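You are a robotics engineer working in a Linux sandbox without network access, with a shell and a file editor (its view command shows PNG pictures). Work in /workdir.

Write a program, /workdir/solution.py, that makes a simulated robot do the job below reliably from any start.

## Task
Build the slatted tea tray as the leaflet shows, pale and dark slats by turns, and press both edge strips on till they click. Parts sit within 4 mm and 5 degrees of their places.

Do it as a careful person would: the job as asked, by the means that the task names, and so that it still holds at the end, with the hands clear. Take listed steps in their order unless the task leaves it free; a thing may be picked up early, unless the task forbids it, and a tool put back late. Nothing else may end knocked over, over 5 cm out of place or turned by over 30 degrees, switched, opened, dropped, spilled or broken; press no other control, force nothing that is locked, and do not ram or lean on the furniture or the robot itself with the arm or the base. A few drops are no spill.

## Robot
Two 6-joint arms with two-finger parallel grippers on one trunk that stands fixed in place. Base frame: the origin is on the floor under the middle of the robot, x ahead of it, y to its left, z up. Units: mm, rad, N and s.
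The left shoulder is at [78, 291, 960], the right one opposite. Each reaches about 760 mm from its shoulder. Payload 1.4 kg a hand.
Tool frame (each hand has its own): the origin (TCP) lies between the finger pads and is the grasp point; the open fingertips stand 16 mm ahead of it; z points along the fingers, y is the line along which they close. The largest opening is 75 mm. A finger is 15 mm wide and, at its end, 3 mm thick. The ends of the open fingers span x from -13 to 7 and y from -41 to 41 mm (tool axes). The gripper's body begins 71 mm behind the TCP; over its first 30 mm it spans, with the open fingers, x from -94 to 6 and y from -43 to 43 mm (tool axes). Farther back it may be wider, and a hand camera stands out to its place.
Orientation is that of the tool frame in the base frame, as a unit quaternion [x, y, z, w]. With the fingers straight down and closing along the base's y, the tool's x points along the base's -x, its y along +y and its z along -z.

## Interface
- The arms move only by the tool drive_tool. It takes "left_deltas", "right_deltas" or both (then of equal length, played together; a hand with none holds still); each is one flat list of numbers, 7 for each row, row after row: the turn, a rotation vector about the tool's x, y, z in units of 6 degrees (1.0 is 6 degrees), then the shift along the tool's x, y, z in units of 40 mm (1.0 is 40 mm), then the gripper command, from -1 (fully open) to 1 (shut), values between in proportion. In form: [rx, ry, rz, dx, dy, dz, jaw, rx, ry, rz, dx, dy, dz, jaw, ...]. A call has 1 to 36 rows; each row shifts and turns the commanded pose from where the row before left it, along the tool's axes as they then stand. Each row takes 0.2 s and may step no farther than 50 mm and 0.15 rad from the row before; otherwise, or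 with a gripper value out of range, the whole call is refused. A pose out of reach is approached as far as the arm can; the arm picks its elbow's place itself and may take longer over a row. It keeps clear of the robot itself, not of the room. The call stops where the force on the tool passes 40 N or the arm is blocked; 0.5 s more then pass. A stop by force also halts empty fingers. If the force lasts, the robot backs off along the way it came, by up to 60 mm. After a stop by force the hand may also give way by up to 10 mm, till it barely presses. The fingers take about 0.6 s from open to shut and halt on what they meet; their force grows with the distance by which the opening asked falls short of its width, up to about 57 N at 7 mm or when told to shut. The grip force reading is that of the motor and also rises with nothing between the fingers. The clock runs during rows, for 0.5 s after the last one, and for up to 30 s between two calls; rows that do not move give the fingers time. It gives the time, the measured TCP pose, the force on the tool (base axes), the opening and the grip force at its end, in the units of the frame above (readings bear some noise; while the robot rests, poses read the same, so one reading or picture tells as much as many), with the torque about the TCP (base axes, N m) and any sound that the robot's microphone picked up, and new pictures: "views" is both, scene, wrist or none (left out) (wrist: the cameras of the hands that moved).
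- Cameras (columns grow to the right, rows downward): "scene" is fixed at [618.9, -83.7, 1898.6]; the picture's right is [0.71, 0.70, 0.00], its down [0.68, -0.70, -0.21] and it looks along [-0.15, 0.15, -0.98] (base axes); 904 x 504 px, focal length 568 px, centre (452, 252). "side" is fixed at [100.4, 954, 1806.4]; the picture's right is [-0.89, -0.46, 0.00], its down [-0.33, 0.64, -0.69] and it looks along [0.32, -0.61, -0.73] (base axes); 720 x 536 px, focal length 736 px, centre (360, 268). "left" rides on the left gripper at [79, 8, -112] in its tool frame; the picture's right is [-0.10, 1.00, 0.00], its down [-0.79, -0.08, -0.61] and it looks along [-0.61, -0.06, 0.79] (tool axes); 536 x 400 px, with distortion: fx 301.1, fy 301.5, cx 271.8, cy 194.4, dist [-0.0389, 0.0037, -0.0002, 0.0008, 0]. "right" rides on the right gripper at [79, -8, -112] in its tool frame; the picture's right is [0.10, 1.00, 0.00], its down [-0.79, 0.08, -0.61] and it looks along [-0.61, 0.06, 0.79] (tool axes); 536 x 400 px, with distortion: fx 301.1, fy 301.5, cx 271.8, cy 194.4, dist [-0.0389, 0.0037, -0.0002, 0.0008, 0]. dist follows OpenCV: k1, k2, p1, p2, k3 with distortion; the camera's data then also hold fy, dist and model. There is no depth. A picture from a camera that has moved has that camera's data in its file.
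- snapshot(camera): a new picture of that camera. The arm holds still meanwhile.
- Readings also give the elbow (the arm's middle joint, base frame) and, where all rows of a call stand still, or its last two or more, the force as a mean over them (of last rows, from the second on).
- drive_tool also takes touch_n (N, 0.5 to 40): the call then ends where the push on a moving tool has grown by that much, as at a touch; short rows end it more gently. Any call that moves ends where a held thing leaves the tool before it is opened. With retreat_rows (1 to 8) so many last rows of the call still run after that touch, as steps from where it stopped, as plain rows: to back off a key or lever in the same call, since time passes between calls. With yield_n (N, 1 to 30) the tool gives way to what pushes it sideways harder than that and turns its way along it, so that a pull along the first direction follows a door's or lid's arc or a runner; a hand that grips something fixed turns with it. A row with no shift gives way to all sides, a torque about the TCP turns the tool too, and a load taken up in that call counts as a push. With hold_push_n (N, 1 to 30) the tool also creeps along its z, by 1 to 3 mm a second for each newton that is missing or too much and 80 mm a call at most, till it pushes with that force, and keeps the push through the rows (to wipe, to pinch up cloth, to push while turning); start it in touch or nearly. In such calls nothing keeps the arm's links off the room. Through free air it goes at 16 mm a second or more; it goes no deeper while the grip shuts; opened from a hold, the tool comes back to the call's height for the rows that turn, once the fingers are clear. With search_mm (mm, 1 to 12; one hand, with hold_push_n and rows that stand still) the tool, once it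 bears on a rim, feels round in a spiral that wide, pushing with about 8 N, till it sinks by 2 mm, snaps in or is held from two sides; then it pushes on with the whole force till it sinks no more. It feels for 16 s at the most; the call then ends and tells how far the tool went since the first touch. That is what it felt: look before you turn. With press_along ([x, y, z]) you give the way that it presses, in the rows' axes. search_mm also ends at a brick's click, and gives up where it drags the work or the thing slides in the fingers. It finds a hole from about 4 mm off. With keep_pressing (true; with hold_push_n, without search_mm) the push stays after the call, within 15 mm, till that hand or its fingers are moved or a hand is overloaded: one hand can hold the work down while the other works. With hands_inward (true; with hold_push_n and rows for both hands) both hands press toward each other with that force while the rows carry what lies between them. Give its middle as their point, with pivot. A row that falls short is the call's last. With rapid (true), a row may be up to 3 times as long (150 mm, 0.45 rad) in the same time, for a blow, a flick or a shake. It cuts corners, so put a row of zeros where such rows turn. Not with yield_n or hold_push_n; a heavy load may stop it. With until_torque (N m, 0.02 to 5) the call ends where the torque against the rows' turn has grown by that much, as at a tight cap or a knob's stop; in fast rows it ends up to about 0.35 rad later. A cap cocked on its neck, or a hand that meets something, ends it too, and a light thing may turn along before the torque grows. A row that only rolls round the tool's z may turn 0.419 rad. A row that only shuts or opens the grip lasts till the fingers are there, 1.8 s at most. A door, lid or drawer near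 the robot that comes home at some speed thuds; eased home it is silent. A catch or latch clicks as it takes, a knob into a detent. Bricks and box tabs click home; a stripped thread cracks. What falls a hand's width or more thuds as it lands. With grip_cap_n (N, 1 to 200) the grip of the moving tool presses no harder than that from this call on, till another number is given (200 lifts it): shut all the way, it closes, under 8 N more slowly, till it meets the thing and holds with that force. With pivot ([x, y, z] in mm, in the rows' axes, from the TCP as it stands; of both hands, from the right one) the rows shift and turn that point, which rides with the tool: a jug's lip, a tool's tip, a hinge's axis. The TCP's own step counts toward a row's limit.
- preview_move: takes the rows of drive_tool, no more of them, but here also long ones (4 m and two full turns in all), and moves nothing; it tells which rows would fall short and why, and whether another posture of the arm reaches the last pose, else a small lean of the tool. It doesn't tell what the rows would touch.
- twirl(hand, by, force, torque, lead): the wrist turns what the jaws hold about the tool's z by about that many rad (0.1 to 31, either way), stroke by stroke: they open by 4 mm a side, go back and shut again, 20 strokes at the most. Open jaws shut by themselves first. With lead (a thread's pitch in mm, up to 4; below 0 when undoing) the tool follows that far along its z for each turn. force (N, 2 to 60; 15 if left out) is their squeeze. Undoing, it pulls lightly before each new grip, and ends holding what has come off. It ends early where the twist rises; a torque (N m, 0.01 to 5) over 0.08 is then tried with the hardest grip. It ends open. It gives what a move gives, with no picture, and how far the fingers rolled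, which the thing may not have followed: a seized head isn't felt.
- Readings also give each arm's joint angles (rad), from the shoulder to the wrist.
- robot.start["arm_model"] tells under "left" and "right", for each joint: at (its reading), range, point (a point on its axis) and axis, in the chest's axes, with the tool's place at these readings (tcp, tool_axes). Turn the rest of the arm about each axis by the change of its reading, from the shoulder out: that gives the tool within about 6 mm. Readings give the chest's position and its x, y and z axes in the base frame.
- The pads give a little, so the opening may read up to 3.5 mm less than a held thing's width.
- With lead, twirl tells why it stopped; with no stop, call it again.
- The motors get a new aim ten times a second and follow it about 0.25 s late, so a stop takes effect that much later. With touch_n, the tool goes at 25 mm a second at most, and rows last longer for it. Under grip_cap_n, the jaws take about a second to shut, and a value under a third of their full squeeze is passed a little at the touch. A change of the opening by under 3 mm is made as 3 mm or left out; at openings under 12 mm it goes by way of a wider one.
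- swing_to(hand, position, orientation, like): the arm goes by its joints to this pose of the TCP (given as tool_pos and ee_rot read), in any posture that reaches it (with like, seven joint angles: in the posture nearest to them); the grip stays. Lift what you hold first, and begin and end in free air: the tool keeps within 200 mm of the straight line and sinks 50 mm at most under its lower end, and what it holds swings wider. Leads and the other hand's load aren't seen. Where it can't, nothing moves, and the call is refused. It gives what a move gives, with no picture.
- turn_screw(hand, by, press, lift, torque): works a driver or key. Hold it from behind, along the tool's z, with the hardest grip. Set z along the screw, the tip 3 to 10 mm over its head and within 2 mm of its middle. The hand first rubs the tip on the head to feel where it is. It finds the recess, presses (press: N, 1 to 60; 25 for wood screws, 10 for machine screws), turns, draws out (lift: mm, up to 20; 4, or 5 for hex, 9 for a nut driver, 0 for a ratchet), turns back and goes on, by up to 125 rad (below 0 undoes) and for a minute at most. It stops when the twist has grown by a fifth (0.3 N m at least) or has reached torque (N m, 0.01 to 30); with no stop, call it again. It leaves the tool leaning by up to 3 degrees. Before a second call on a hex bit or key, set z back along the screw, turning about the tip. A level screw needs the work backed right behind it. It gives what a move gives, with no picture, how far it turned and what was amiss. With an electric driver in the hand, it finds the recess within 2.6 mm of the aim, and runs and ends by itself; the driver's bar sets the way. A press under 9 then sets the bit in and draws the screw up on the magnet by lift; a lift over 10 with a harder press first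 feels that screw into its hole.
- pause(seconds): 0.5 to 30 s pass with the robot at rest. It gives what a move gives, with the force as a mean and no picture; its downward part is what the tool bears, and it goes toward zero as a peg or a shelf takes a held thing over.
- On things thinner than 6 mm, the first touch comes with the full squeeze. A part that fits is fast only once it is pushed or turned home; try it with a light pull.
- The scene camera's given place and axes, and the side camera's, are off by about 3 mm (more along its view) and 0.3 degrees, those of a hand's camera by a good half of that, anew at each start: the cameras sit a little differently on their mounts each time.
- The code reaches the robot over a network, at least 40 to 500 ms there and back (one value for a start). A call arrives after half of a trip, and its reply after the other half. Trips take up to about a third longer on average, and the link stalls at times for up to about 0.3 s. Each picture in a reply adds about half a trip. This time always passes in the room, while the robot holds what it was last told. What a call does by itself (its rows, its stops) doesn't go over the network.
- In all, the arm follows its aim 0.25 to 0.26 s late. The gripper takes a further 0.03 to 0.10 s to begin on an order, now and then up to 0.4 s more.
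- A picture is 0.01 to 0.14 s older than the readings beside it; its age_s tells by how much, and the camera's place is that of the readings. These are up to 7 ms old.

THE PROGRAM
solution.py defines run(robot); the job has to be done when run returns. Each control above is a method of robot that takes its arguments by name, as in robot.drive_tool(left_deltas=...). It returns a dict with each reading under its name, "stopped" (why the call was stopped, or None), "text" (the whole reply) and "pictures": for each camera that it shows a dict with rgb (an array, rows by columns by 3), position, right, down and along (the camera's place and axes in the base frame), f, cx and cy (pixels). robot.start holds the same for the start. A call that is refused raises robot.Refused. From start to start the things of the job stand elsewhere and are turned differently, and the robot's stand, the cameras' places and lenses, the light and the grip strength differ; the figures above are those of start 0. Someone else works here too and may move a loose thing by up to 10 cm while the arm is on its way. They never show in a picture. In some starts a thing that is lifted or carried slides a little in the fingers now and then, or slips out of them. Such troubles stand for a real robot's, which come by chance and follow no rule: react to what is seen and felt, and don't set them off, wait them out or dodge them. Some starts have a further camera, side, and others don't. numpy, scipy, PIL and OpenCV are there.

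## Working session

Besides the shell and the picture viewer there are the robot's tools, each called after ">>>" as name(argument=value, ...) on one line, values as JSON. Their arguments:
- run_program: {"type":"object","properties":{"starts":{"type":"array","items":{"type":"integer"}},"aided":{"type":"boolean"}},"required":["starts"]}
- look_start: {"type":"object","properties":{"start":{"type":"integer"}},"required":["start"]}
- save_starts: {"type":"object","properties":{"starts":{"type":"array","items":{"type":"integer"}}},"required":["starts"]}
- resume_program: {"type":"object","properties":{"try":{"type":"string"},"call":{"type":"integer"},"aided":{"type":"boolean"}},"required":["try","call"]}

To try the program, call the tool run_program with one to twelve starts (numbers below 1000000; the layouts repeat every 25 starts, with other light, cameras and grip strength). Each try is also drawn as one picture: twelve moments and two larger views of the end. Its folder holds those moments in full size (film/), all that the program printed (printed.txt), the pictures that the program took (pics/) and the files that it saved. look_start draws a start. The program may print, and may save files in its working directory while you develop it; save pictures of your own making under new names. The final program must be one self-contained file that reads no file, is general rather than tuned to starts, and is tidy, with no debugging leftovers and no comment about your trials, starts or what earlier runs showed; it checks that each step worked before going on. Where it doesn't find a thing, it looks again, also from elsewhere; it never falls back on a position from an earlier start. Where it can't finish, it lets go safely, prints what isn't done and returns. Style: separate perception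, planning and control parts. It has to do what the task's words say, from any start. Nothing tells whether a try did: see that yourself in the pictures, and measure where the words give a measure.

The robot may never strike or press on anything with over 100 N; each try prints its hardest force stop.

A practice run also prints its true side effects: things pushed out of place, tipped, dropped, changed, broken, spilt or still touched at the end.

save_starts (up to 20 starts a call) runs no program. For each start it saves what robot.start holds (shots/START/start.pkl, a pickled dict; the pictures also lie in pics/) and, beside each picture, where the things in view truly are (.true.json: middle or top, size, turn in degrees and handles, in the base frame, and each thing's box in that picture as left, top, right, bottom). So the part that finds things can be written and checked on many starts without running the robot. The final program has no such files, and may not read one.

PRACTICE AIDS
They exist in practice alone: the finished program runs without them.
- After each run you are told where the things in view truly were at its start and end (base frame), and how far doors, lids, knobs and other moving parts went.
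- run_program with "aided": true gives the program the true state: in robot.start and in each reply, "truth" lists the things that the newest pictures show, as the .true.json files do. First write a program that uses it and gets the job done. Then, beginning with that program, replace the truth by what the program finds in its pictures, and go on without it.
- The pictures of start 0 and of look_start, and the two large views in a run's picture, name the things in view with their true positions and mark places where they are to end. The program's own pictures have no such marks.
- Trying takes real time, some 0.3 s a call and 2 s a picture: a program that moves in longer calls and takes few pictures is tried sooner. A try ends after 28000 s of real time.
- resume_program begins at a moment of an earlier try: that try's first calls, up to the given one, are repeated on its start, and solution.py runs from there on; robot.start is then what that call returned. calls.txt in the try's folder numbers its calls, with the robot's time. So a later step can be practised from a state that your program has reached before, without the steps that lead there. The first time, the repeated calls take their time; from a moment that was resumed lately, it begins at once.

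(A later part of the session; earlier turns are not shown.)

```bash
cd /workdir; cat src/i_job.py
```

```text
# ======================================================================================
# Control: the hands' skills
# ======================================================================================

class Worker:
    """Carries out plans, looking before and after each step."""

    def __init__(self, robot):
        self.robot, self.world = robot, World(robot.start)
        self.arms = {hand: Arm(robot, self.world, hand) for hand in self.world.hands}
        self.calibrated = False

    def other(self, hand):
        return next(each for each in self.world.hands if each is not hand)

    def look(self, *hands, lengthwise=None):
        return self.world.look({hand: self.arms[hand].picture() for hand in hands}, lengthwise)

    def look_for(self, part, *hands):
        """Looks, twice if need be, and makes sure that the part is where it is thought to be."""
        lengthwise, expected = None if part.kind is FRAME else part, part.pose
        seen = any(self.look(*hands, lengthwise=lengthwise) and self.world.sees(part) for _ in range(2))
        if not seen:
            (part if part.state == LOOSE else self.world.frame).lose()
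        if not seen or np.linalg.norm((part.pose - expected)[:3, 3]) > 16:
            raise Mishap(f"the {part.kind.name} is not where it was")

    def go(self, hand, tool):
        if np.linalg.norm((hand.pose - tool)[:3, 3]) > 25:
            self.arms[hand].travel(tool)

    def park(self, hand):
        self.go(hand, park_pose(hand))

    def approach(self, hand, tool, watch=None):
        """Goes over a pose, after the other hand has made way; that one may watch from a pose."""
        other = self.other(hand)

        def crowded(own, others):
            return hand.side * (own[1, 3] - others[1, 3]) < 200 and np.linalg.norm((own - others)[:2, 3]) < 330

        if watch is not None:
            self.arms[other].set_opening(75)
        if watch is not None and not crowded(hand.pose, watch):
            self.go(other, watch)
        elif crowded(tool, other.pose):
            self.park(other)
        self.arms[hand].travel(tool)
        if watch is not None:
            self.go(other, watch)

    def survey(self):
        """Finds all that lies loose: with the fixed cameras, and what these miss with the hands' own."""
        world = self.world
        for hand in world.hands:
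            self.park(hand)
        world.survey([world.fixed_view(name, self.robot.snapshot(camera=name)["pictures"][name])
                      for name in world.cameras])
        if world.those(LOST) or not self.calibrated:
            self.look_round()
        world.trust_unmoved()

    def look_round(self):
        """Each hand looks over its half of the table, which also calibrates it."""
        world = self.world
        for hand in world.hands:
            self.arms[hand].set_opening(75)
            for tool in lookout_poses(world, hand):
                self.arms[hand].travel(tool)
                picture = self.arms[hand].picture()
                if (world.look({hand: picture}) or self.calibrated) and world.those(LOST):
                    world.seek([world.hand_view(hand, picture)])
            self.park(hand)
        self.calibrated = True

    def recover(self):
        """Frees both hands after a mishap, and finds out how things stand."""
        for hand in self.world.hands:
            self._back_off(hand)
        for hand in self.world.hands:
            if hand.load:
                self.put_down(hand)
        self.survey()

    def _back_off(self, hand):
        arm = self.arms[hand]
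        if arm.overstretched:
            arm.bend_elbow()
        arm.relax()
        if not hand.load and arm.jaw > 0.9 and hand.opening > 4:
            arm.open_to(hand.opening + 12)
        arm.rise()

    def withdraw(self):
        """Ends with the hands empty and clear of the work, as far as that can be done."""
        for hand, _ in itertools.product(self.world.hands, range(2)):
            try:
                if hand.load or hand.tips_height() < CLEAR_Z - TABLE_Z:
                    self._back_off(hand)
                if hand.load:
                    self.put_down(hand)
                self.park(hand)
            except Mishap as mishap:
                print(f"Setback: {mishap}")

    def put_down(self, hand):
        where = plan_put_down(self.world, hand)
        if where is None:
            raise Mishap(f"there is no room to lay the {hand.load.kind.name} down")
        self.lay_down(hand, where)

    def take(self, part, stance):
        hand, kind = stance.grasp.hand, part.kind
        arm = self.arms[hand]
        part.node.local = stance.where

        def tool(rise=0.0):
            return shifted(part.pose @ stance.grasp.tool, rise * UP)

        arm.set_opening(stance.opening)
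        self.approach(hand, tool())
        self.look_for(part, hand)
        arm.slide(tool(kind.size[2] + 8), rests=1)
        self.look_for(part, hand)
        arm.settle(tool(kind.size[2] + 8), 1.5, 1.0 * DEG)
        arm.slide(tool(4), pace=8)
        arm.settle(tool(4), 2.0, 1.2 * DEG, tries=2, upright=0.7)
        self._touch_down(hand, tool(), on_table=kind is not PAN)
        if hand.pose[2, 3] > tool(7)[2, 3]:
            part.lose()
            raise Mishap(f"the fingers did not get down round the {kind.name}")
        arm.open_to(0)
        if abs(hand.opening - kind.grip_width) > 4:
            part.lose()
            raise Mishap(f"the fingers did not close on the {kind.name}")
        hand.take_load(part)

    def _touch_down(self, hand, tool, on_table):
        """Lowers the fingertips till they rest lightly on what is under them."""
        arm = self.arms[hand]
        arm.trim[2] = -3.5
        arm.slide(shifted(tool, -6 * UP), pace=6)
        if on_table and abs(hand.tips_height()) < 6:
            hand.tips_on_table()
        arm.ease()

    def let_go(self, hand, opening):
        part, hand.load = hand.load, None
        self.arms[hand].open_to(opening)
        return part

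    def lay_down(self, hand, where):
        """Sets the load on the table and lets go."""
        arm, part = self.arms[hand], hand.load
        self.approach(hand, hand.laying(where))
        self.look(hand, lengthwise=part)
        tool = hand.laying(where)
        arm.slide(shifted(tool, 8 * UP))
        if arm.lag > 20:
            self.world.foreign |= part.footprint(where)
            raise Mishap(f"something is in the way of the {part.kind.name}")
        arm.settle(shifted(tool, 8 * UP), 1.5, 0.7 * DEG, upright=4)
        arm.trim[2] = max(arm.trim[2], -9)
        arm.slide(shifted(tool, -2.5 * UP), pace=5)
        rest = flat_pose(*part.pose[:2, 3], where[2, 3], yaw_of(part.pose))
        self.let_go(hand, part.kind.grip_width + 10).put(LOOSE, rest, lying(3, 2))
        arm.rise()
        self.look_for(part, hand)

    def carry_out(self, transfer):
        hand = transfer.take.grasp.hand
        self.take(transfer.part, transfer.take)
        if transfer.place is None:
            self.lay_down(hand, transfer.leave.where)
        else:
            self.seat(hand, transfer)

    def seat(self, hand, transfer):
        """Lines the load up over its place in the frame, works it in, and lets go."""
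        world, arm, part, watcher = self.world, self.arms[hand], hand.load, self.other(hand)
        fitting = Fitting(world, part, transfer.place, transfer.leave.where)
        self.approach(hand, fitting.tool(fitting.hover()), watch_pose(watcher, fitting.pose[:3, 3]))
        for _ in range(4):
            self._line_up(hand, fitting)
            if self._lower_in(hand, fitting):
                break
            arm.slide(fitting.tool(fitting.hover(28)), pace=8, room=arm.CALM_ROOM)
        else:
            raise Mishap(f"the {part.kind.name} does not go in")
        arm.ease()
        rest = shifted(fitting.pose, part.kind.rest_z * UP)
        self.let_go(hand, transfer.leave.opening).put(SEATED, rest, NEW_SEAT_SPREAD, world.frame.node)
        part.place, part.confirmed = transfer.place, False
        arm.rise()
        self.look_for(part, hand, watcher)
        part.confirmed = True

    def inspect(self, part):
        """Looks from both sides at a part that was let go in its place. If it is not there, seeks it on the table."""
        for hand in self.world.hands:
            self.arms[hand].set_opening(75)
            self.go(hand, watch_pose(hand, part.pose[:3, 3]))
        self.look_for(self.world.frame, *self.world.hands)
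        part.confirmed = self.world.sees(part)
        if not part.confirmed:
            part.lose()
            self.survey()
        if part.state == LOST:
            raise Impasse(f"one {part.kind.name} does not lie right in the frame")

    def _look_at_load(self, hand):
        """Looks with both hands, twice if need be, and makes sure of the frame and the load."""
        world, part = self.world, hand.load
        for _ in range(2):
            frame_seen = self.look(hand, self.other(hand), lengthwise=part) and world.sees(world.frame)
            if frame_seen and world.sees(part):
                return
        if frame_seen:
            raise Mishap(f"the {part.kind.name} has shifted in the fingers")
        world.frame.lose()
        raise Mishap("the frame is not where it was")

    def _line_up(self, hand, fitting):
        """Comes down over the place, and steers till both hands' cameras show the load in line."""
        arm, hover = self.arms[hand], fitting.hover()

        def in_line(tolerance):
            miss = fitting.offsets() - hover
            return (np.abs(miss[:, :2]) < tolerance).all() and miss[:, 2].mean() < 3 and np.ptp(miss[:, 2]) < 3

        self._look_at_load(hand)
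        tool = fitting.tool(fitting.hover(-fitting.hover(0)[0, 2]))
        if min(hand.room(tool), hand.room(fitting.tool(hover))) < 4 or clearance(self.world, tool, hand.opening) < -2:
            raise Mishap(f"the {fitting.kind.name} lies askew in the fingers")
        for _ in range(3):
            for _ in range(3):
                if not in_line(1.0):
                    arm.steer(fitting.tool(hover))
                if arm.lag > 12:
                    raise Mishap(f"something is in the way of the {fitting.kind.name}")
            self._look_at_load(hand)
            if in_line(2.5):
                break

    def _lower_in(self, hand, fitting):
        """Works the load in, and once more if the pictures show it caught but not down. Tells whether it is in."""
        for _ in range(2):
            if not self._work_in(self.arms[hand], fitting):
                return False
            self._look_at_load(hand)
            if fitting.is_down() or not fitting.inside().all():
                break
        return fitting.is_in()

    def _work_in(self, arm, fitting):
        """Lands the load lightly, again and again, till both ends are in and down. Tells whether they are."""
        search, misses = (0, 0, 1.2, -1.2, 2.4, -2.4), 0
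        for _ in range(18):
            start, goal, doubtful = fitting.next_landing(search[misses])
            ends_in, height = fitting.inside().sum(), fitting.heights().max()

            def got_on():
                return fitting.inside().sum() > ends_in if ends_in < 2 else fitting.heights().max() < height - 4

            if misses or (ends_in < 2 and (fitting.heights() < start[:, 2] - 3)[doubtful].any()):
                arm.slide(shifted(fitting.tool(start), 9 * UP), pace=8)
            arm.slide(fitting.tool(goal), pace=5)
            if fitting.is_down() and (not got_on() or fitting.heights().max() < fitting.kind.rest_z + 1.5):
                return True
            landed = fitting.offsets()
            arm.trim += 0.6 * miss_between(fitting.tool(landed), fitting.tool(np.c_[goal[:, :2], landed[:, 2]]))
            if not got_on():
                arm.follow([fitting.tool(offsets) for offsets in fitting.sweep(goal, doubtful)])
            misses = 0 if got_on() else misses + 1
            if misses == len(search):
                break
        return False

    def pull_frame(self, goal):
        """Grips a wall of the frame and slides it over the table toward the goal."""
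        frame, pull = self.world.frame, plan_pull(self.world, goal)
        if pull is None:
            raise Mishap("no hand reaches the frame")
        hand, arm = pull.hand, self.arms[pull.hand]
        arm.set_opening(pull.opening)
        self.approach(hand, frame.pose @ pull.grip)
        self.look_for(frame, hand)
        arm.slide(shifted(frame.pose @ pull.grip, 22 * UP), pace=10)
        arm.settle(shifted(frame.pose @ pull.grip, 22 * UP), 2.0, 1.5 * DEG, tries=2)
        arm.slide(frame.pose @ pull.grip, pace=8)
        arm.settle(frame.pose @ pull.grip, 2.5, 1.5 * DEG, tries=2)
        arm.open_to(0)
        if abs(hand.opening - pull.wall) > 4:
            raise Mishap("the fingers did not close on the frame's wall")
        held = inverse(hand.pose) @ frame.pose
        arm.slide(pull.goal @ pull.grip, pace=6)
        arm.settle(pull.goal @ pull.grip, 6.0, 2 * DEG, tries=2, upright=4, gain=0.9)
        arm.relax()
        reached = hand.pose @ held
        frame.put(LOOSE, flat_pose(*reached[:2, 3], TABLE_Z, yaw_of(reached)), lying(5, 3))
        arm.open_to(min(pull.opening, pull.wall + 16))
        arm.rise()
        self.look_for(frame, hand)

    def hook(self, part):
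        """Draws a part nearer with the shut fingertips."""
        push = plan_hook(self.world, part)
        if push is None:
            raise Mishap(f"one {part.kind.name} is out of reach")
        hand, planned = push.hand, part.pose
        arm = self.arms[hand]

        def tool(rise):
            return shifted(push.tool, (part.pose - planned)[:3, 3] + rise * UP)

        arm.set_opening(0)
        self.approach(hand, tool(0))
        for rise in (35, 18):
            self.look_for(part, hand)
            arm.slide(tool(rise), pace=8, rests=2)
        arm.settle(tool(18), 2.0, 1.5 * DEG)
        arm.trim[2] = -3.5
        for depth in (8, 14, 20):
            arm.slide(tool(-depth), pace=5, rests=1)
            if hand.pose[2, 3] < tool(2)[2, 3]:
                break
        arm.slide(shifted(tool(-depth), push.shift), pace=6)
        part.lose()
        arm.slide(shifted(hand.pose, -6 * unit(push.shift) + 25 * UP))
        self.survey()

    def press_strip(self, part):
        """Presses on the middle of the strip, harder and harder, till it clicks home."""
        spot = np.array([0, 0, STRIP.size[2]])
        push = plan_press(self.world, transform(part.pose, spot))
        if push is None:
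            raise Mishap("no hand reaches the edge strip")
        hand, arm = push.hand, self.arms[push.hand]
        arm.set_opening(0)
        self.approach(hand, push.tool)
        self.look_for(self.world.frame, hand)
        outward = unit((part.pose - self.world.frame.pose)[:3, 3] * (1, 1, 0))
        tool = fingertips_at(transform(part.pose, spot) + 3 * outward, push.tool[:3, :3])
        arm.slide(shifted(tool, 8 * UP))
        arm.settle(shifted(tool, 8 * UP), 2.0, 1.5 * DEG)
        # The soft arm pushes outward as well as down, so the command is drawn in as it sinks.
        way = -UP - 0.13 * unit(np.r_[tool[:2, 3] - hand.kinematics.base, 0])
        arm.slide(shifted(tool, 18 * way), pace=4)
        touched, drift = hand.pose, np.zeros(3)
        for depth in range(24, 140, 6):
            arm.slide(shifted(tool, depth * way - 2 * drift), pace=4)
            part.clicked = "snap" in arm.heard or "click" in arm.heard
            drift = (hand.pose - touched)[:3, 3] * (1, 1, 0)
            if part.clicked or arm.force[2] > 32 or np.linalg.norm(drift) > 6:
                break
        arm.slide(shifted(tool, 18 * UP), pace=10)
        arm.rise()
        if not part.clicked:
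            raise Mishap("the edge strip did not click")


# ======================================================================================
# The job
# ======================================================================================

class Job:
    MOST_STEPS, MOST_MISHAPS, MOST_PULLS = 120, 30, 6
    NEAR_ENOUGH, NEAR_FOR_STRIP, NEAR_FOR_PAN = 445, 480, 505       # of the frame's middle, ahead of the robot

    def __init__(self, robot):
        self.worker = Worker(robot)
        self.world = self.worker.world
        self.pulls = 0

    def open_places(self, kind):
        filled = [part.place for part in self.world.those(SEATED, kind)]
        return [place for place in range(kind.count) if place not in filled]

    def make_room(self, kind):
        """One step toward having the frame where the hands reach all of it. Tells whether one was taken.

        The strips that lie before the frame are laid aside. While there is no room for that, the
        first parts go in where the frame stands, or else the strips and the frame close up.
        """
        world, worker, x = self.world, self.worker, self.world.frame.pose[0, 3]
        strips = sorted(world.those(LOOSE, STRIP), key=lambda part: part.pose[0, 3])
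        near_enough = self.NEAR_FOR_STRIP if world.those(SEATED, PALE_SLAT) else self.NEAR_ENOUGH
        if x < near_enough or self.pulls >= self.MOST_PULLS:
            return False
        way = frame_way(world, frame_spot(world, strips))
        strips = [strip for strip in strips if (strip.footprint() & grown(way, 16)).any()]
        for strip in reversed(strips):
            transfer = plan_relay(world, strip, self.open_places(STRIP), grown(way, 12))
            if transfer and transfer.leave.cost < 0.5:
                worker.carry_out(transfer)
                return True
        transfer = plan_direct(world, kind, self.open_places(kind)) if strips and kind in (PAN, BEARER) else None
        if transfer and transfer.leave.grasp.hand.room(transfer.leave.tool) > 18:
            worker.carry_out(transfer)
            return True
        goal = frame_spot(world)
        for strip in strips if goal[0, 3] > self.NEAR_FOR_PAN else ():
            spot = front_spot(world, strip)
            transfer = None if spot is None else plan_move(world, strip, spot)
            if transfer:
                worker.carry_out(transfer)
                return True
        if goal[0, 3] > x - 15:
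            return False
        self.pulls += 1
        worker.pull_frame(goal)
        return True

    def advance(self, kind):
        """One step toward having a further part of this kind in the frame."""
        world, places = self.world, self.open_places(kind)
        parts = sorted(world.those(LOOSE, kind), key=lambda part: part.pose[0, 3])
        if not parts:
            raise Mishap(f"one {kind.name} is not to be seen")
        transfer = plan_direct(world, kind, places) or plan_relay(world, parts[0], places)
        if transfer is None:
            self.worker.hook(parts[0])
            return
        self.worker.carry_out(transfer)

    def step(self):
        """Does the next thing. Tells whether there was one."""
        if self.world.frame.state == LOST:
            raise Mishap("the frame is not to be seen")
        kinds = [kind for kind in LEAFLET_ORDER if self.open_places(kind)]
        unconfirmed = [part for part in self.world.those(SEATED) if not part.confirmed]
        unpressed = [part for part in self.world.those(SEATED, STRIP) if not part.clicked]
        if unconfirmed:
            self.worker.inspect(unconfirmed[0])
        elif unpressed and kinds in ([], [STRIP]):
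            self.worker.press_strip(unpressed[0])
        elif kinds and not self.make_room(kinds[0]):
            self.advance(kinds[0])
        return bool(kinds or unconfirmed or unpressed)

    def do(self):
        mishaps, action = 0, self.worker.survey
        for _ in range(self.MOST_STEPS):
            try:
                if action:
                    action()
                action = None
                if not self.step():
                    break
            except Mishap as mishap:
                print(f"Setback: {mishap}")
                mishaps, action = mishaps + 1, self.worker.recover
                if mishaps > self.MOST_MISHAPS:
                    break
            except Impasse as impasse:
                print(f"Stopping: {impasse}")
                break
        self.worker.withdraw()
        self.report()

    def report(self):
        undone = [f"{len(self.open_places(kind))} x {kind.name} not in place"
                  for kind in LEAFLET_ORDER if self.open_places(kind)]
        undone += ["edge strip not clicked home" for part in self.world.those(SEATED, STRIP) if not part.clicked]
        print("Not done: " + "; ".join(undone) if undone else "The tray is built.")


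def run(robot):
    Job(robot).do()
```

```bash
cd /workdir; cat src/g_plan.py; cat dev/lmiss.py; cat /tmp/an2.py; ps aux | grep lmiss
```

```text
# ======================================================================================
# Planning: grasps, free spots and pushes
# ======================================================================================

HALF_TURN = flat_pose(0, 0, 0, np.pi)
CLEAR_Z = TABLE_Z + PEG_Z + 16      # over the kit's parts
HIGH_Z = TABLE_Z + 195              # over other things on the table
NEAREST_X = 418.0                   # to which the frame's middle is drawn
FAR = 1e3


def clearance(world, tool, opening, ignore=()):
    """The least distance from a hand, coming straight down to a pose, to the things round it."""
    points = transform(tool, hand_points(opening))
    if world.foreign[cells_of(points)].any():
        return -FAR
    least = transform(tool, BODY_POINTS)[:, 2].min() - TABLE_Z
    points = np.vstack([points + rise * UP for rise in (4, 25, 50)])
    points = points[points[:, 2] < CLEAR_Z]
    for part in world.known():
        if part not in ignore and part.state != HELD and len(points):
            local = transform(inverse(part.pose), points)
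            local = local[part.shape.bounds.depth(local) < 10]
            least = min(least, part.shape.depth(local).min()) if len(local) else least
    return least


def shortfall(value, enough, least):
    """A cost that grows from 0 where there is enough to 1 at the least, and is infinite below."""
    return np.inf if value < least else max(0.0, (enough - value) / (enough - least)) ** 2


@dataclass(frozen=True)
class Grasp:
    """The fingers across a part, so far from its middle toward the hand's camera."""

    hand: Hand
    kind: Kind
    offset: float
    pitch: float

    @property
    def tool(self):
        """The tool's pose in the part's frame."""
        height = self.kind.tips_z + 16 * np.cos(self.pitch) + 7 * np.sin(self.pitch)
        return pose((-self.offset - 12 * np.sin(self.pitch), 0, height), hand_axes(0, self.pitch))

    @property
    def cost(self):
        return ((self.pitch - 12 * DEG) / (22 * DEG)) ** 2 + 0.6 * (self.offset / self.kind.grip_range) ** 2


@dataclass
class Stance:
    """A grasp at one pose of a part, with the opening that fits there."""

    grasp: Grasp
    where: np.ndarray
    opening: float
    cost: float

    @property
    def tool(self):
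        return self.where @ self.grasp.tool


def usual_grasps(world, kind):
    return [Grasp(hand, kind, share * kind.grip_range, pitch) for hand in world.hands
            for share in (-0.5, 0, 0.33, 0.66, 1) for pitch in np.arange(5 * DEG, kind.most_pitch + 0.01, 5 * DEG)]


def awkward_grasps(world, kind):
    """Grasps that will do to bring a part nearer: also by its end, and with the hand leaning far."""
    end = kind.grip_range if kind is PAN else min(kind.size[0] / 2 - 12, 90)
    return [Grasp(hand, kind, share * end, pitch * DEG) for hand in world.hands
            for share in (-1, -0.6, -0.3, 0, 0.3, 0.6, 0.8, 1) for pitch in (5, 15, 25, 32, 38, 43, 47)]


def stance(world, part, grasp, where, gaps, least_room, rise=0.0):
    """The better of the two ways round to have this grasp on the part at a pose, or None."""
    options = []
    for turned in (where, where @ HALF_TURN):
        tool = turned @ grasp.tool
        if grasp.hand.kinematics.solve(tool)[1] < -25:
            continue
        room = grasp.hand.room(tool)
        room = min(room, grasp.hand.room(shifted(tool, rise * UP))) if rise and room >= least_room else room
        for gap in gaps if room >= least_room else ():
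            opening = grasp.kind.grip_width + 2 * gap
            clear = clearance(world, tool, opening, [part])
            cost = 2 * shortfall(room, 22, least_room) + shortfall(clear, 5, 1) + 0.08 * (gaps[0] - gap)
            options.append(Stance(grasp, turned, opening, cost))
            if clear > 5:
                break
    return min((option for option in options if option.cost < np.inf), key=lambda option: option.cost, default=None)


def taking(world, part, grasp, where=None):
    return stance(world, part, grasp, part.pose if where is None else where, (9, 6, 4), 9)


def setting(world, part, grasp, where, rise=0.0):
    return stance(world, part, grasp, where, (4,), 8, rise)


def place_pose(world, kind, place):
    return world.frame.pose @ kind.places[place]


def seating(world, part, grasp, place):
    rise = max(part.kind.entry_z, WALL_Z) + 5 - part.kind.places[place][2, 3]
    return setting(world, part, grasp, place_pose(world, part.kind, place), rise)


@dataclass
class Transfer:
    """One hand takes a part and sets it down: in a place of the frame, or on the table."""

    part: Part
    take: Stance
    leave: Stance
    place: int = None

    @property
    def cost(self):
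        return self.take.cost + self.leave.cost + self.take.grasp.cost


def cheapest(options):
    return min(options, key=lambda option: option.cost, default=None)


def plan_direct(world, kind, places):
    """The easiest way to bring a loose part of this kind straight into one of these places."""
    parts, options = world.those(LOOSE, kind), []
    for grasp in usual_grasps(world, kind) if parts else ():
        takes = [(part, take) for part in parts for take in [taking(world, part, grasp)] if take]
        for place in places if takes else ():
            leave = seating(world, parts[0], grasp, place)
            options += [Transfer(part, take, leave, place) for part, take in takes if leave]
    return cheapest(options)


def plan_move(world, part, where):
    """The easiest way to lay a part at a pose on the table."""
    takes = (taking(world, part, grasp) for grasp in usual_grasps(world, part.kind) + awkward_grasps(world, part.kind))
    pairs = [(take, setting(world, part, take.grasp, where)) for take in takes if take]
    return cheapest([Transfer(part, take, leave) for take, leave in pairs if leave])


def free_spots(world, part, margin, reserved=False):
    """Poses on the table where the part would lie this far from all else, and from reserved cells."""
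    free = np.minimum(world.free_distance([part], reserved) - margin, distance_inside(world.table) - 12)
    spots = GRID[::6, ::6].reshape(-1, 2)
    spine = np.linspace(-0.5, 0.5, 13) * (part.kind.size[0] - part.kind.size[1])
    for yaw in np.arange(0, np.pi, 15 * DEG):
        line = spots[:, None] + np.outer(spine, (np.cos(yaw), np.sin(yaw)))
        for x, y in spots[free[cells_of(line)].min(axis=1) > part.kind.size[1] / 2]:
            yield flat_pose(x, y, TABLE_Z, yaw)


def plan_put_down(world, hand):
    """The nearest free spot where a hand can lay its load, as it holds it."""
    part = hand.load

    def effort(where):
        radius, turn = np.linalg.norm(where[:2, 3] - hand.kinematics.base), wrap(yaw_of(where) - yaw_of(part.pose))
        return ((radius - 450) / 90) ** 2 + turn ** 2 + np.linalg.norm((where - part.pose)[:2, 3]) / 200

    for margin, room, clear in ((14, 12, 4), (6, 5, 0)):
        spots = [where @ turn for where in free_spots(world, part, margin) for turn in (np.eye(4), HALF_TURN)]
        for where in sorted(spots, key=effort)[:600]:
            tool = hand.laying(where)
            if hand.room(tool) > room and clearance(world, tool, part.kind.grip_width + 12) > clear:
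                return where
    return None


def plan_relay(world, part, places, reserved=False):
    """A way to lay a part where a hand can take it on to one of the places."""
    takes = [take for grasp in awkward_grasps(world, part.kind) for take in [taking(world, part, grasp)] if take]
    takes = sorted(takes, key=lambda take: take.cost + 0.5 * take.grasp.cost)[:3]
    seats = [seating(world, part, grasp, place) for grasp in usual_grasps(world, part.kind) for place in places]
    best_by_pitch = {}
    for seat in sorted(filter(None, seats), key=lambda seat: seat.cost + seat.grasp.cost):
        best_by_pitch.setdefault(seat.grasp.pitch, seat)
    seats = list(best_by_pitch.values())
    if not takes or not seats:
        return None

    def awkwardness(where):
        total = np.linalg.norm((where - part.pose)[:2, 3]) / 400
        for grasp in (takes[0].grasp, seats[0].grasp):
            out = where[:2, 3] - grasp.hand.kinematics.base
            total += ((np.linalg.norm(out) - 450) / 90) ** 2 + 0.3 * np.sin(yaw_of(where) - np.arctan2(*out[::-1])) ** 2
        return total

    options = []
    for where in sorted(free_spots(world, part, 22, reserved), key=awkwardness)[:400]:
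        again = ((taking(world, part, seat.grasp, where), seat) for seat in seats)
        onward = min((Transfer(part, take, seat).cost for take, seat in again if take), default=None)
        for take in takes if onward is not None else ():
            leave = setting(world, part, take.grasp, where)
            if leave:
                options.append((leave.cost + onward + take.cost + 0.02 * len(options), Transfer(part, take, leave)))
                break
        if len(options) >= 20:
            break
    return min(options, key=lambda option: option[0])[1] if options else None


class Fitting:
    """The way of a held part into a place, told by how far its two bearing points lie from theirs.

    Such offsets are two rows of along, across and up. The end under the hand's camera goes in
    first, well clear of the wall before it, and is then drawn up to that wall to let in the other.
    """

    TILT, STEP, CAUGHT = np.array([0.0, 8.5]), 9.0, 4.0

    def __init__(self, world, part, place, where):
        self.world, self.part, self.kind, self.place = world, part, part.kind, place
        self.local = part.kind.places[place]
        if where[:3, 0] @ self.pose[:3, 0] < 0:
            self.local = self.local @ HALF_TURN
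        self.entry = self.kind.entry_z - self.local[2, 3]

    @property
    def pose(self):
        return self.world.frame.pose @ self.local

    def offsets(self):
        points = np.outer(SIDES, (self.kind.bearing, 0, 0))
        return transform(inverse(self.pose) @ self.part.pose, points) - points

    def heights(self):
        return self.offsets()[:, 2]

    def tool(self, offsets):
        """The pose of the tool that has the part at these offsets."""
        _, across, up = (offsets[1] - offsets[0]) / (2 * self.kind.bearing)
        return self.pose @ pose(offsets.mean(axis=0), rotation((0, -up, across))) @ inverse(self.part.node.local)

    def hover(self, rise=5.0):
        """The offsets at which the part is lined up, clear of walls and pegs."""
        height = max(self.kind.entry_z, WALL_Z) + rise - self.local[2, 3]
        return np.c_[np.full(2, self.kind.end_room), np.zeros(2), height + self.TILT]

    def inside(self):
        return self.heights() < self.entry - self.CAUGHT

    def next_landing(self, aside):
        """The offsets from which the next landing starts, those it aims at, and which ends are in doubt."""
        heights, inside, room = self.heights(), self.inside(), self.kind.end_room
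        if inside.all():
            along, doubtful = 0.0, np.ones(2, bool)
            start, goal = np.full(2, heights.max() + 3), np.full(2, max(heights.max() - 14, self.kind.rest_z - 7))
        elif inside.any():
            along, doubtful = -room if inside[0] else room, ~inside
            start, goal = self.entry + np.where(inside, -self.STEP - 1, 4), np.full(2, self.entry - self.STEP)
        else:
            along, doubtful = room, np.ones(2, bool)
            start, goal = self.entry + 3 + self.TILT, self.entry - self.STEP + self.TILT
        flat = np.c_[np.full(2, along), aside * doubtful]
        return np.c_[flat, start], np.c_[flat, goal], doubtful

    def sweep(self, goal, doubtful):
        """Offsets that wipe the doubtful ends to and fro across their openings, or round them for pegs."""
        phases = np.linspace(0, 4 * np.pi, 17)[1:]
        sizes = np.interp(phases, (0, 1.5, 6, 4 * np.pi), (3, 6.5, 6, 0))
        wipes = np.c_[sizes * np.cos(phases) * (self.kind.end_room == 0) * 0.7, sizes * np.sin(phases), 0 * phases]
        return [goal + np.outer(doubtful, wipe) for wipe in wipes]

    def is_down(self):
        return self.heights().max() < self.kind.rest_z + self.kind.leeway

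    def is_in(self):
        return self.is_down() and (np.abs(self.offsets()[:, :2]) < (7, 3.5)).all()


def front_spot(world, strip):
    """The pose nearest the robot at which a strip can lie before the frame, leaving finger room."""
    free = np.minimum(world.free_distance([strip]) - 14, distance_inside(world.table) - 9)
    spine = np.c_[np.zeros(19), np.linspace(-130, 130, 19)]
    sideways = sorted(np.arange(-60, 61, 10), key=abs)
    for x, shift in itertools.product(np.arange(GRID[0, 0, 0], strip.pose[0, 3] - 8, 2.0), sideways):
        y = world.frame.pose[1, 3] + shift
        if free[cells_of(spine + (x, y))].min() > STRIP.size[1] / 2:
            return flat_pose(x, y, TABLE_Z, 90 * DEG)
    return None


def frame_spot(world, ignore=()):
    """The pose nearest the robot to which the frame can be drawn, square to it, leaving finger room."""
    frame, options = world.frame, []
    yaw = yaw_of(frame.pose) + wrap(90 * DEG - yaw_of(frame.pose), np.pi)
    wanted = {STRIP: 26, BEARER: 22}
    gaps = [(distance_inside(~part.footprint()), wanted.get(part.kind, 8), 3 if part.kind is STRIP else 1)
            for part in world.those(LOOSE) if part is not frame and part not in ignore]
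    gaps += [(distance_inside(world.table), 10, 3), (distance_inside(~world.foreign), 10, 3)]
    body = np.array([*itertools.product(np.linspace(-1, 1, 31), np.linspace(-1, 1, 19), [0])]) * FRAME.size / 2
    x, y = frame.pose[:2, 3]
    for nearer, aside in itertools.product(np.arange(0, max(x - NEAREST_X, 1), 4), np.arange(-40, 41, 5)):
        way = [flat_pose(x - share * nearer, y + share * aside, TABLE_Z, yaw) for share in (0.5, 1)]
        cells = cells_of([transform(where, body) for where in way])
        lacks = [(max(0, gap - distance[cells].min()), gap, weight) for distance, gap, weight in gaps]
        crowding = sum(weight * lack + FAR * (lack > gap) for lack, gap, weight in lacks)
        off_centre = 0.1 * abs(y + aside) + 0.4 * max(0, abs(y + aside - 50) - 80)
        options.append((0.15 * abs(aside) + off_centre + 1.5 * crowding - nearer, way[-1]))
    return min(options, key=lambda option: option[0])[1]


def frame_way(world, goal):
    """The cells over which the frame passes on its way to a goal."""
    return fill_hull(np.vstack([transform(where, FRAME.shape.bounds.corners) for where in (world.frame.pose, goal)]))


@dataclass
class Pull:
    """A grip on a wall of the frame, in the frame's axes, and the pose to which it draws the frame."""

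    hand: Hand
    grip: np.ndarray
    wall: float
    opening: float
    goal: np.ndarray
    cost: float


def plan_pull(world, goal):
    """The best way to draw the frame toward a goal: by a long wall, or end by end once slats are in it."""
    now, holds, options = world.frame.pose, [], []
    for side, along in () if world.those(SEATED, PALE_SLAT) else itertools.product(SIDES, (-30, 0, 30)):
        hold = flat_pose(along, side * (INNER_Y + HALF_WIDTH) / 2, WALL_Z - 1)
        holds.append((hold, HALF_WIDTH - INNER_Y, 10, goal, (along / 30) ** 2))
    for end in SIDES:
        hold, pivot = flat_pose(end * (INNER_X + HALF_LENGTH) / 2, 0, WALL_Z + 2, 90 * DEG), pose((-end * 110, 0, 0))
        way = (inverse(now) @ goal @ hold)[1, 3]
        swung = now @ pivot @ flat_pose(0, 0, 0, end * np.clip(way, -60, 60) / 253) @ inverse(pivot)
        holds.append((hold, HALF_LENGTH - INNER_X, 4, swung, 30 - abs(way) / 10))
    for (hold, wall, gap, where, cost), hand in itertools.product(holds, world.hands):
        for turn, pitch in itertools.product((0, np.pi), (10, 18, 25, 32)):
            grip, opening = hold @ pose(axes=hand_axes(turn, pitch * DEG)), wall + 2 * gap
            room = min(hand.room(now @ grip), hand.room(where @ grip))
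            if room > 4 and clearance(world, now @ grip, opening, [world.frame]) > 2:
                total = cost + 2 * shortfall(room, 22, 4) + (pitch / 30) ** 2
                options.append(Pull(hand, grip, wall, opening, where, total))
    return cheapest(options)


def fingertips_at(point, axes):
    return pose(point - axes @ TIP, axes)


@dataclass
class Push:
    """The shut fingertips go down at one pose and then along the table by a shift."""

    hand: Hand
    tool: np.ndarray
    shift: np.ndarray
    cost: float


def plan_hook(world, part):
    """A push that brings a part which lies beyond any grasp nearer: from behind it, or else on its end.

    At full stretch the fingertips may land on the part's far edge, as pressing down carries them past it.
    """
    hand = min(world.hands, key=lambda hand: np.linalg.norm(part.pose[:2, 3] - hand.kinematics.base))
    out = np.r_[part.pose[:2, 3] - hand.kinematics.base, 0]
    along, across = (part.pose[:3, k] * np.sign(part.pose[:3, k] @ out) for k in (0, 1))
    length, width = part.kind.size[:2] / 2
    radius, out = np.linalg.norm(out), unit(out)
    slant = along @ out
    spots = ((0, np.clip(radius - 460, 50, 130), 6 * slant ** 2), (0.35, 80, 1.5), (0.75, 60, 2))
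    pushes = [(-share * length * along + (width + behind) * across, -unit(across + out), reach, cost + extra)
              for behind, extra in ((11, 0), (7, 0.6), (4, 1.5), (1, 3), (-2, 4.5)) for share, reach, cost in spots]
    pushes += [(end * (length + 14) * along - 2 * across, -unit(end * along + 0.6 * across), 55, 9 + end * slant)
               for end in SIDES]
    on_table, options = distance_inside(world.table) > 30, []
    pushes = [push for push in pushes if on_table[cells_of(part.pose[:3, 3] + push[1] * push[2])]]
    for (offset, way, reach, cost), lean, spin in itertools.product(pushes, range(10, 62, 3), (-85, 85)):
        point = part.pose[:3, 3] + offset + 4.5 * UP
        heading = np.arctan2(*(point[:2] - hand.kinematics.base)[::-1])
        tool = fingertips_at(point, hand_axes(heading, lean * DEG) @ rotation((0, 0, spin * DEG)))
        if hand.kinematics.solve(tool)[1] < -25 or way @ tool[:3, 0] < -0.5:
            continue
        cost += shortfall(hand.room(tool), 14, 4) + (lean / 40) ** 2
        if cost < np.inf:
            clear = min(clearance(world, shifted(tool, share * reach * way), 0, [part]) for share in (0, 0.5))
            options.append(Push(hand, tool, reach * way, cost + shortfall(clear, 5, 0)))
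    return cheapest([option for option in options if option.cost < np.inf])


def plan_press(world, point):
    """The hand and pose whose shut fingertips press most squarely on a point."""
    options = []
    for hand, yaw, pitch in itertools.product(world.hands, range(-60, 61, 30), range(8, 41, 4)):
        heading = np.arctan2(*(point[:2] - hand.kinematics.base)[::-1])
        axes = hand_axes(heading, pitch * DEG) @ rotation((0, 0, yaw * DEG))
        tool = fingertips_at(point, axes)
        cost = shortfall(hand.room(tool), 25, 6) + (pitch / 20) ** 2 + (yaw / 90) ** 2
        options.append(Push(hand, tool, -UP, cost))
    return cheapest([option for option in options if option.cost < np.inf])


def park_pose(hand):
    return hand.kinematics.from_polar(hand.side * 62 * DEG, 250, 990, 0, 5 * DEG)


def watch_pose(hand, point, distance=275.0):
    """A pose from which the hand's camera looks at a point from the hand's own side."""
    bearing = -hand.side * 58 * DEG
    position = point[:2] - distance * np.array([np.cos(bearing), np.sin(bearing)])
    return pose(np.r_[position, TABLE_Z + 190], hand_axes(bearing, 28 * DEG))


def lookout_poses(world, hand):
    """Poses from which a hand's camera surveys its half of the table."""
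    y = world.frame.pose[1, 3] if world.frame.state != LOST else 0.0
    lookouts = ((390, 130, 200, 30, 10), (420, 230, 150, 85, 15), (500, 270, 200, 0, 25))
    return [pose((x, y + hand.side * aside, TABLE_Z + height), hand_axes(-hand.side * yaw * DEG, pitch * DEG))
            for x, aside, height, yaw, pitch in lookouts]
# lengthwise_miss on recorded looks, as they are and with the model shifted on purpose
import sys,os,pickle,time
names=sys.argv[1:]
__name__='x'
exec(open('/workdir/dev/replay.py').read())
_p=lambda *a:None
World._accept=_acc; World.look=_lk; World._follow_slide=_fs
for name in names:
    r=Rec(name); rows=[]; w=r.w
    for n in range(1,len(r.looks)+1):
        if r.looks[n-1][2] is None or len(r.looks[n-1][1])>1: continue
        pics,lw=r.load(n)
        if lw.state!=LOOSE: continue
        ok=w.look(pics,lw) and w.sees(lw)
        (h,p),=pics.items(); t=time.time(); top=TopView(w.hand_view(h,p),w.those(LOOSE)); others=[q for q in w.known() if q is not lw and q.state!=SEATED]
        keep=lw.node.local; out=[]
        for s in (0,-74,-37,-22,22,37,74):
            lw.node.local=keep@pose((s,0,0)); out.append(top.lengthwise_miss(lw,lw.kind.material,others))
            if s==0: dt=time.time()-t
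        rows.append((name,n,lw.kind.name,ok,lw.match,out,dt))
    pickle.dump(rows,open('/tmp/lm_%s.pkl'%name,'wb'))
import glob,pickle,numpy as np,collections
R=sum((pickle.load(open(f,'rb')) for f in sorted(glob.glob('/tmp/lm_*.pkl'))),[])
np.set_printoptions(precision=2,suppress=True,linewidth=200)
G=collections.defaultdict(list)
for r in R:
    if r[3]: G[r[2]].append(r)
for k,v in G.items():
    m=np.abs([r[5] for r in v]); print('%-10s n=%d true |miss| pct50/90/99/100'%(k,len(v)),np.percentile(m[:,0],[50,90,99,100]),'caught(>13)',(m[:,1:]>13).mean(0),'dt %.2f'%np.mean([r[6] for r in v]))
for r in R:
    if r[3] and abs(r[5][0])>10: print(r[0],r[1],r[2],'%.2f'%r[4],r[5][0])
agent    12321  0.0  0.0   3528  2412 ?        S    19:23   0:00 xargs -P 2 -n 1 python3 dev/lmiss.py
agent    12502  0.0  0.0   4320  2664 ?        S    19:26   0:00 grep lmiss
```

```bash
cd /workdir; for i in $(seq 1 110); do pgrep -f 'dev/lmiss.py' | grep -v $$ >/dev/null || break; pgrep -x xargs >/dev/null || break; sleep 5; done; cat /tmp/lm.log; python3 /tmp/an2.py
```

```text
edge strip n=403 true |miss| pct50/90/99/100 [ 0.  3.  3. 30.] caught(>13) [1.   1.   0.99 0.92 0.91 0.88] dt 0.17
drip pan   n=61 true |miss| pct50/90/99/100 [0. 0. 3. 3.] caught(>13) [1. 1. 1. 1. 1. 1.] dt 0.16
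bearer     n=127 true |miss| pct50/90/99/100 [ 0.   3.  64.2 78. ] caught(>13) [0.98 0.98 1.   1.   1.   0.98] dt 0.16
pale slat  n=279 true |miss| pct50/90/99/100 [0. 0. 3. 3.] caught(>13) [1.   1.   0.95 0.95 0.98 1.  ] dt 0.17
dark slat  n=365 true |miss| pct50/90/99/100 [0. 3. 3. 3.] caught(>13) [1.   0.99 0.93 0.97 1.   1.  ] dt 0.17
035_start33 101 edge strip 0.91 30.0
044_start148 33 bearer 0.56 -72.0
044_start148 41 bearer 0.75 -78.0
044_start148 42 bearer 0.79 -42.0
044_start148 43 bearer 0.73 -42.0
edge strip n=403 true |miss| pct50/90/99/100 [ 0.  3.  3. 30.] caught(>13) [1.   1.   0.99 0.92 0.91 0.88] dt 0.17
drip pan   n=61 true |miss| pct50/90/99/100 [0. 0. 3. 3.] caught(>13) [1. 1. 1. 1. 1. 1.] dt 0.16
bearer     n=127 true |miss| pct50/90/99/100 [ 0.   3.  64.2 78. ] caught(>13) [0.98 0.98 1.   1.   1.   0.98] dt 0.16
pale slat  n=279 true |miss| pct50/90/99/100 [0. 0. 3. 3.] caught(>13) [1.   1.   0.95 0.95 0.98 1.  ] dt 0.17
dark slat  n=365 true |miss| pct50/90/99/100 [0. 3. 3. 3.] caught(>13) [1.   0.99 0.93 0.97 1.   1.  ] dt 0.17
035_start33 101 edge strip 0.91 30.0
044_start148 33 bearer 0.56 -72.0
044_start148 41 bearer 0.75 -78.0
044_start148 42 bearer 0.79 -42.0
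044_start148 43 bearer 0.73 -42.0
```

```bash
cd /workdir; ls runs/035_start33 | head -20; grep -n "look 101\|look101\|#101\| 101 " runs/035_start33/trace.txt | head; cat dev/replay.py; cat dev/trace.py
```

```text
calls.txt
film
film.png
look001.jpg
look002.jpg
look003.jpg
look004.jpg
look005.jpg
look006.jpg
look007.jpg
look008.jpg
look009.jpg
look010.jpg
look011.jpg
look012.jpg
look013.jpg
look014.jpg
look015.jpg
look016.jpg
look017.jpg
92: 203.9 #101   . l [367.7  44.7 777.8] e [ 0.4 -2.5  3.1] [-0.7 -0.1 -0.4] F [-0.6 -0.2  0.8] o47.4 
523: 908.3 #552   LOOK 101 ok l[-0.1  0.7 -0.2][-0. -0. -0.] M90 
# replay.py run [look numbers...]: re-fits recorded looks with the present code; overlays in /tmp/rp/
import sys,glob,pickle,os
os.environ['OFFLINE']='1'
src=''.join(open(f).read() for f in sorted(glob.glob('/workdir/src/[a-z]_*.py')))+open('/workdir/dev/state.py').read()+open('/workdir/dev/trace.py').read()
exec(compile(src,'sol','exec'))
class Rec:
    def __init__(s,run):
        s.dir=glob.glob('/workdir/runs/%s*'%run)[0]
        s.start,s.looks,s.end=pickle.load(open(s.dir+'/looks.pkl','rb')); s.pics=None
        s.worker=Worker(type('R',(),{'start':s.start})); s.w=s.worker.world
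    def load(s,n):
        if s.pics is None:
            s.pics={}
            for f in glob.glob(s.dir+'/pics/*.png'):
                s.pics[int(cv2.imread(f).sum())]=f
        d,pics,lw=s.looks[n-1]; w=s.w; load_world(w,d)
        return {h:dict(pics[h.name],rgb=cv2.imread(s.pics[pics[h.name]['rgb']])[...,::-1].copy()) for h in w.hands if h.name in pics},None if lw is None else w.parts[lw]
if __name__=='__main__':
    r=Rec(sys.argv[1]); os.makedirs('/tmp/rp',exist_ok=True); os.chdir('/tmp/rp')
    for n in map(int,sys.argv[2:]) if sys.argv[2:] else range(1,len(r.looks)+1):
        _T['n']=n-1; r.w.look(*r.load(n))
import pickle, time, traceback, os
np.set_printoptions(precision=1, suppress=True, linewidth=220)
_T={'t':0,'n':0,'calls':0,'depth':0,'w':None,'looks':[]}
_L=open('trace.txt','w') if __name__!='__main__' and 'Rec' not in globals() and os.environ.get('OFFLINE') is None else None
def _p(*a): print('%6.1f #%d'%(_T['t'],_T['calls']),' '*_T['depth'],*a,file=_L,flush=True)
def _d(P): return '(%.1f %.1f %.1f|%.1f)'%(*P[:3,3],yaw_of(P)/DEG)
def _s(x):
    if isinstance(x,Part): return x.kind.name+_d(x.pose)
    if isinstance(x,(Hand,Kind)): return x.name
    if isinstance(x,Transfer): return '%s %s off%.0f p%.0f open%.0f ->%s pl%s c%.1f/%.1f'%(_s(x.part),x.take.grasp.hand.name,x.take.grasp.offset,x.take.grasp.pitch/DEG,x.take.opening,_d(x.leave.where),x.place,x.take.cost,x.leave.cost)
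    if isinstance(x,Push): return 'push %s %s %s by %s c%.1f'%(x.hand.name,x.tool[:3,3],np.array(hand_angles(x.tool[:3,:3]))/DEG,x.shift,x.cost)
    if isinstance(x,np.ndarray) and x.shape==(4,4): return _d(x)
    if isinstance(x,float): return '%.1f'%x
    return str(x) if isinstance(x,(int,bool,np.bool_,str)) else ''
def _trace(cls,name,after=None):
    f=getattr(cls,name)
    def g(self,*a,**k):
        if not after: _p(name,*[_s(x) for x in a])
        _T['depth']+=1
        try: r=f(self,*a,**k)
        except Mishap as e:
            if not hasattr(e,'told'): e.told=1; _p('MISHAP',e)
            raise
        finally: _T['depth']-=1
        if after: after(self,r,*a,**k)
        return r
    setattr(cls,name,g)
for n in ('survey','look_round','carry_out','pull_frame','hook','press_strip','_work_in','recover','put_down'): _trace(Worker,n)
def _after_drive(self,r,*a,**k):
    h=self.hand; e=miss_between(self.command,h.reading); line=''
    w=_T['w']
    if h.load and _T.get('local') is not None: line=str(_T['local'].offsets().ravel())
    snd=['HEARD '+self.heard] if self.heard else []
    _p('.',h.name[0],h.pose[:3,3],'e',e[:3],e[3:]/DEG,'F',self.force,'o%.1f'%h.opening,line,*snd,*(['room%.0f/%.0f'%(h.kinematics.solve(self.command)[1],h.kinematics.solve(h.reading)[1]),'q',np.array(_T['reply'][h.name+'_joint angles'])/DEG] if h.kinematics.solve(h.reading)[1]<7 else []))
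_trace(Arm,'drive',_after_drive)
_fi=Fitting.__init__
def _finit(self,*a): _fi(self,*a); _T['local']=_T['fit']=self
Fitting.__init__=_finit
_trace(Arm,'follow')
_trace(Hand,'_move_tool',lambda self,r,s:_p('tool',self.name,s))
_fs=World._follow_slide
def _follow(self,part,views):
    g=part.node.mean; t=time.time(); _fs(self,part,views)
    if part.node.mean is not g:
        s=step_between(g,part.node.mean); _p('SLID',s[:3],s[3:]/DEG,'%.1fs'%(time.time()-t))
World._follow_slide=_follow
_lg=Worker.let_go
def _let(self,*a): _T['local']=None; _T['last']=a[0].load; return _lg(self,*a)
Worker.let_go=_let
_acc=World._accept
def _accept(self,views,outlines,before):
    ch={h.name[0]:step_between(h.node.mean,h.node.local) for h in views}
    im=overlay(views,outlines)
    mv={p:step_between(p.node.mean,p.node.local) for p in self.known()}
    r=_acc(self,views,outlines,before); _T['n']+=1
    cv2.imwrite('look%03d.jpg'%_T['n'],im)
    line=' '.join('%s%s%s'%(k,v[:3],v[3:]/DEG) for k,v in ch.items())
    ms=' '.join('%s%d'%(p.kind.name[:2],p.match*100)+('*' if np.linalg.norm(mv[p][:3])>1.5 else '') for p in self.known() if p.match is not None and (p.match<0.75 or p.state==HELD or p.kind is FRAME or np.linalg.norm(mv[p][:3])>1.5))
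    for p in self.those(SEATED):
        if p.match is not None and p is _T.get('last'): line+=' seat%s'%_T['fit'].offsets().ravel()
    for h in views:
        if h.load:
            line+=' grip%s%s'%(mv[h.load][:3],mv[h.load][3:]/DEG)
            if _T.get('local') is not None: line+=' off'+str(_T['local'].offsets().ravel())
    lw=_T.get('lw')
    if lw: line+=' M%s'%('-' if lw.match is None else '%d'%(lw.match*100))
    _p('LOOK',_T['n'],'ok' if r else 'FAILED',line,ms)
    return r
World._accept=_accept
_tk=Worker.take
def _take(self,*a): _T['last']=_T['local']=None; return _tk(self,*a)
Worker.take=_take
_lk=World.look
def _look(self,pictures,lengthwise=None):
    _T['lw']=lengthwise
    _T['looks'].append((dump_world(self),{h.name:dict(p,rgb=int(p['rgb'].sum())) for h,p in pictures.items()},self.parts.index(lengthwise) if lengthwise else None))
    return _lk(self,pictures,lengthwise)
World.look=_look
_trace(World,'seek',lambda self,r,v:_p('SURVEY',*[_s(p) if p.state==LOOSE else p.state for p in self.parts]))
_ph=plan_hook
def plan_hook(*a):
    r=_ph(*a); _p(_s(r)); return r
class _Robot:
    def __init__(s,r): s.r=r; s.start=r.start; s.Refused=r.Refused
    def __getattr__(s,n):
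        def g(**k):
            r=getattr(s.r,n)(**k); _T['calls']+=1; _T['t']=r.get('t',_T['t']); _T['reply']=r if 't' in r and 'left_opening' in r else _T.get('reply'); return r
        return g
_wi=Worker.__init__
def _init(self,robot): _wi(self,robot); _T['w']=self
Worker.__init__=_init
Job.MOST_MISHAPS=6
_run=run
def run(robot):
    t=time.time()
    try: _run(_Robot(robot))
    except Exception as e: _p(traceback.format_exc()); print('EXC',repr(e))
    w=_T['w'].world
    pickle.dump((robot.start,_T['looks'],dump_world(w)),open('looks.pkl','wb'))
    print('END cpu %.0f wall %.0f'%(time.process_time(),time.time()-t),[p.state for p in w.parts].count(SEATED),'seated',sum(p.clicked for p in w.parts),'clicked')
_cl=Arm._call
def _call(self,control,**k):
    try: return _cl(self,control,**k)
    except Mishap as e:
        r=_T.get('reply')
        if r: _p('TEXT',' | '.join(l for l in r['text'].split('\n') if not l.startswith(('left_','right_','chest')) or l.startswith(self.hand.name+'_joint') or l.startswith(self.hand.name+'_tool'))[:700])
        raise
Arm._call=_call
_trace(Arm,'_brushes_foreign_things',lambda self,r,c:r and _p('HIGH'))
```

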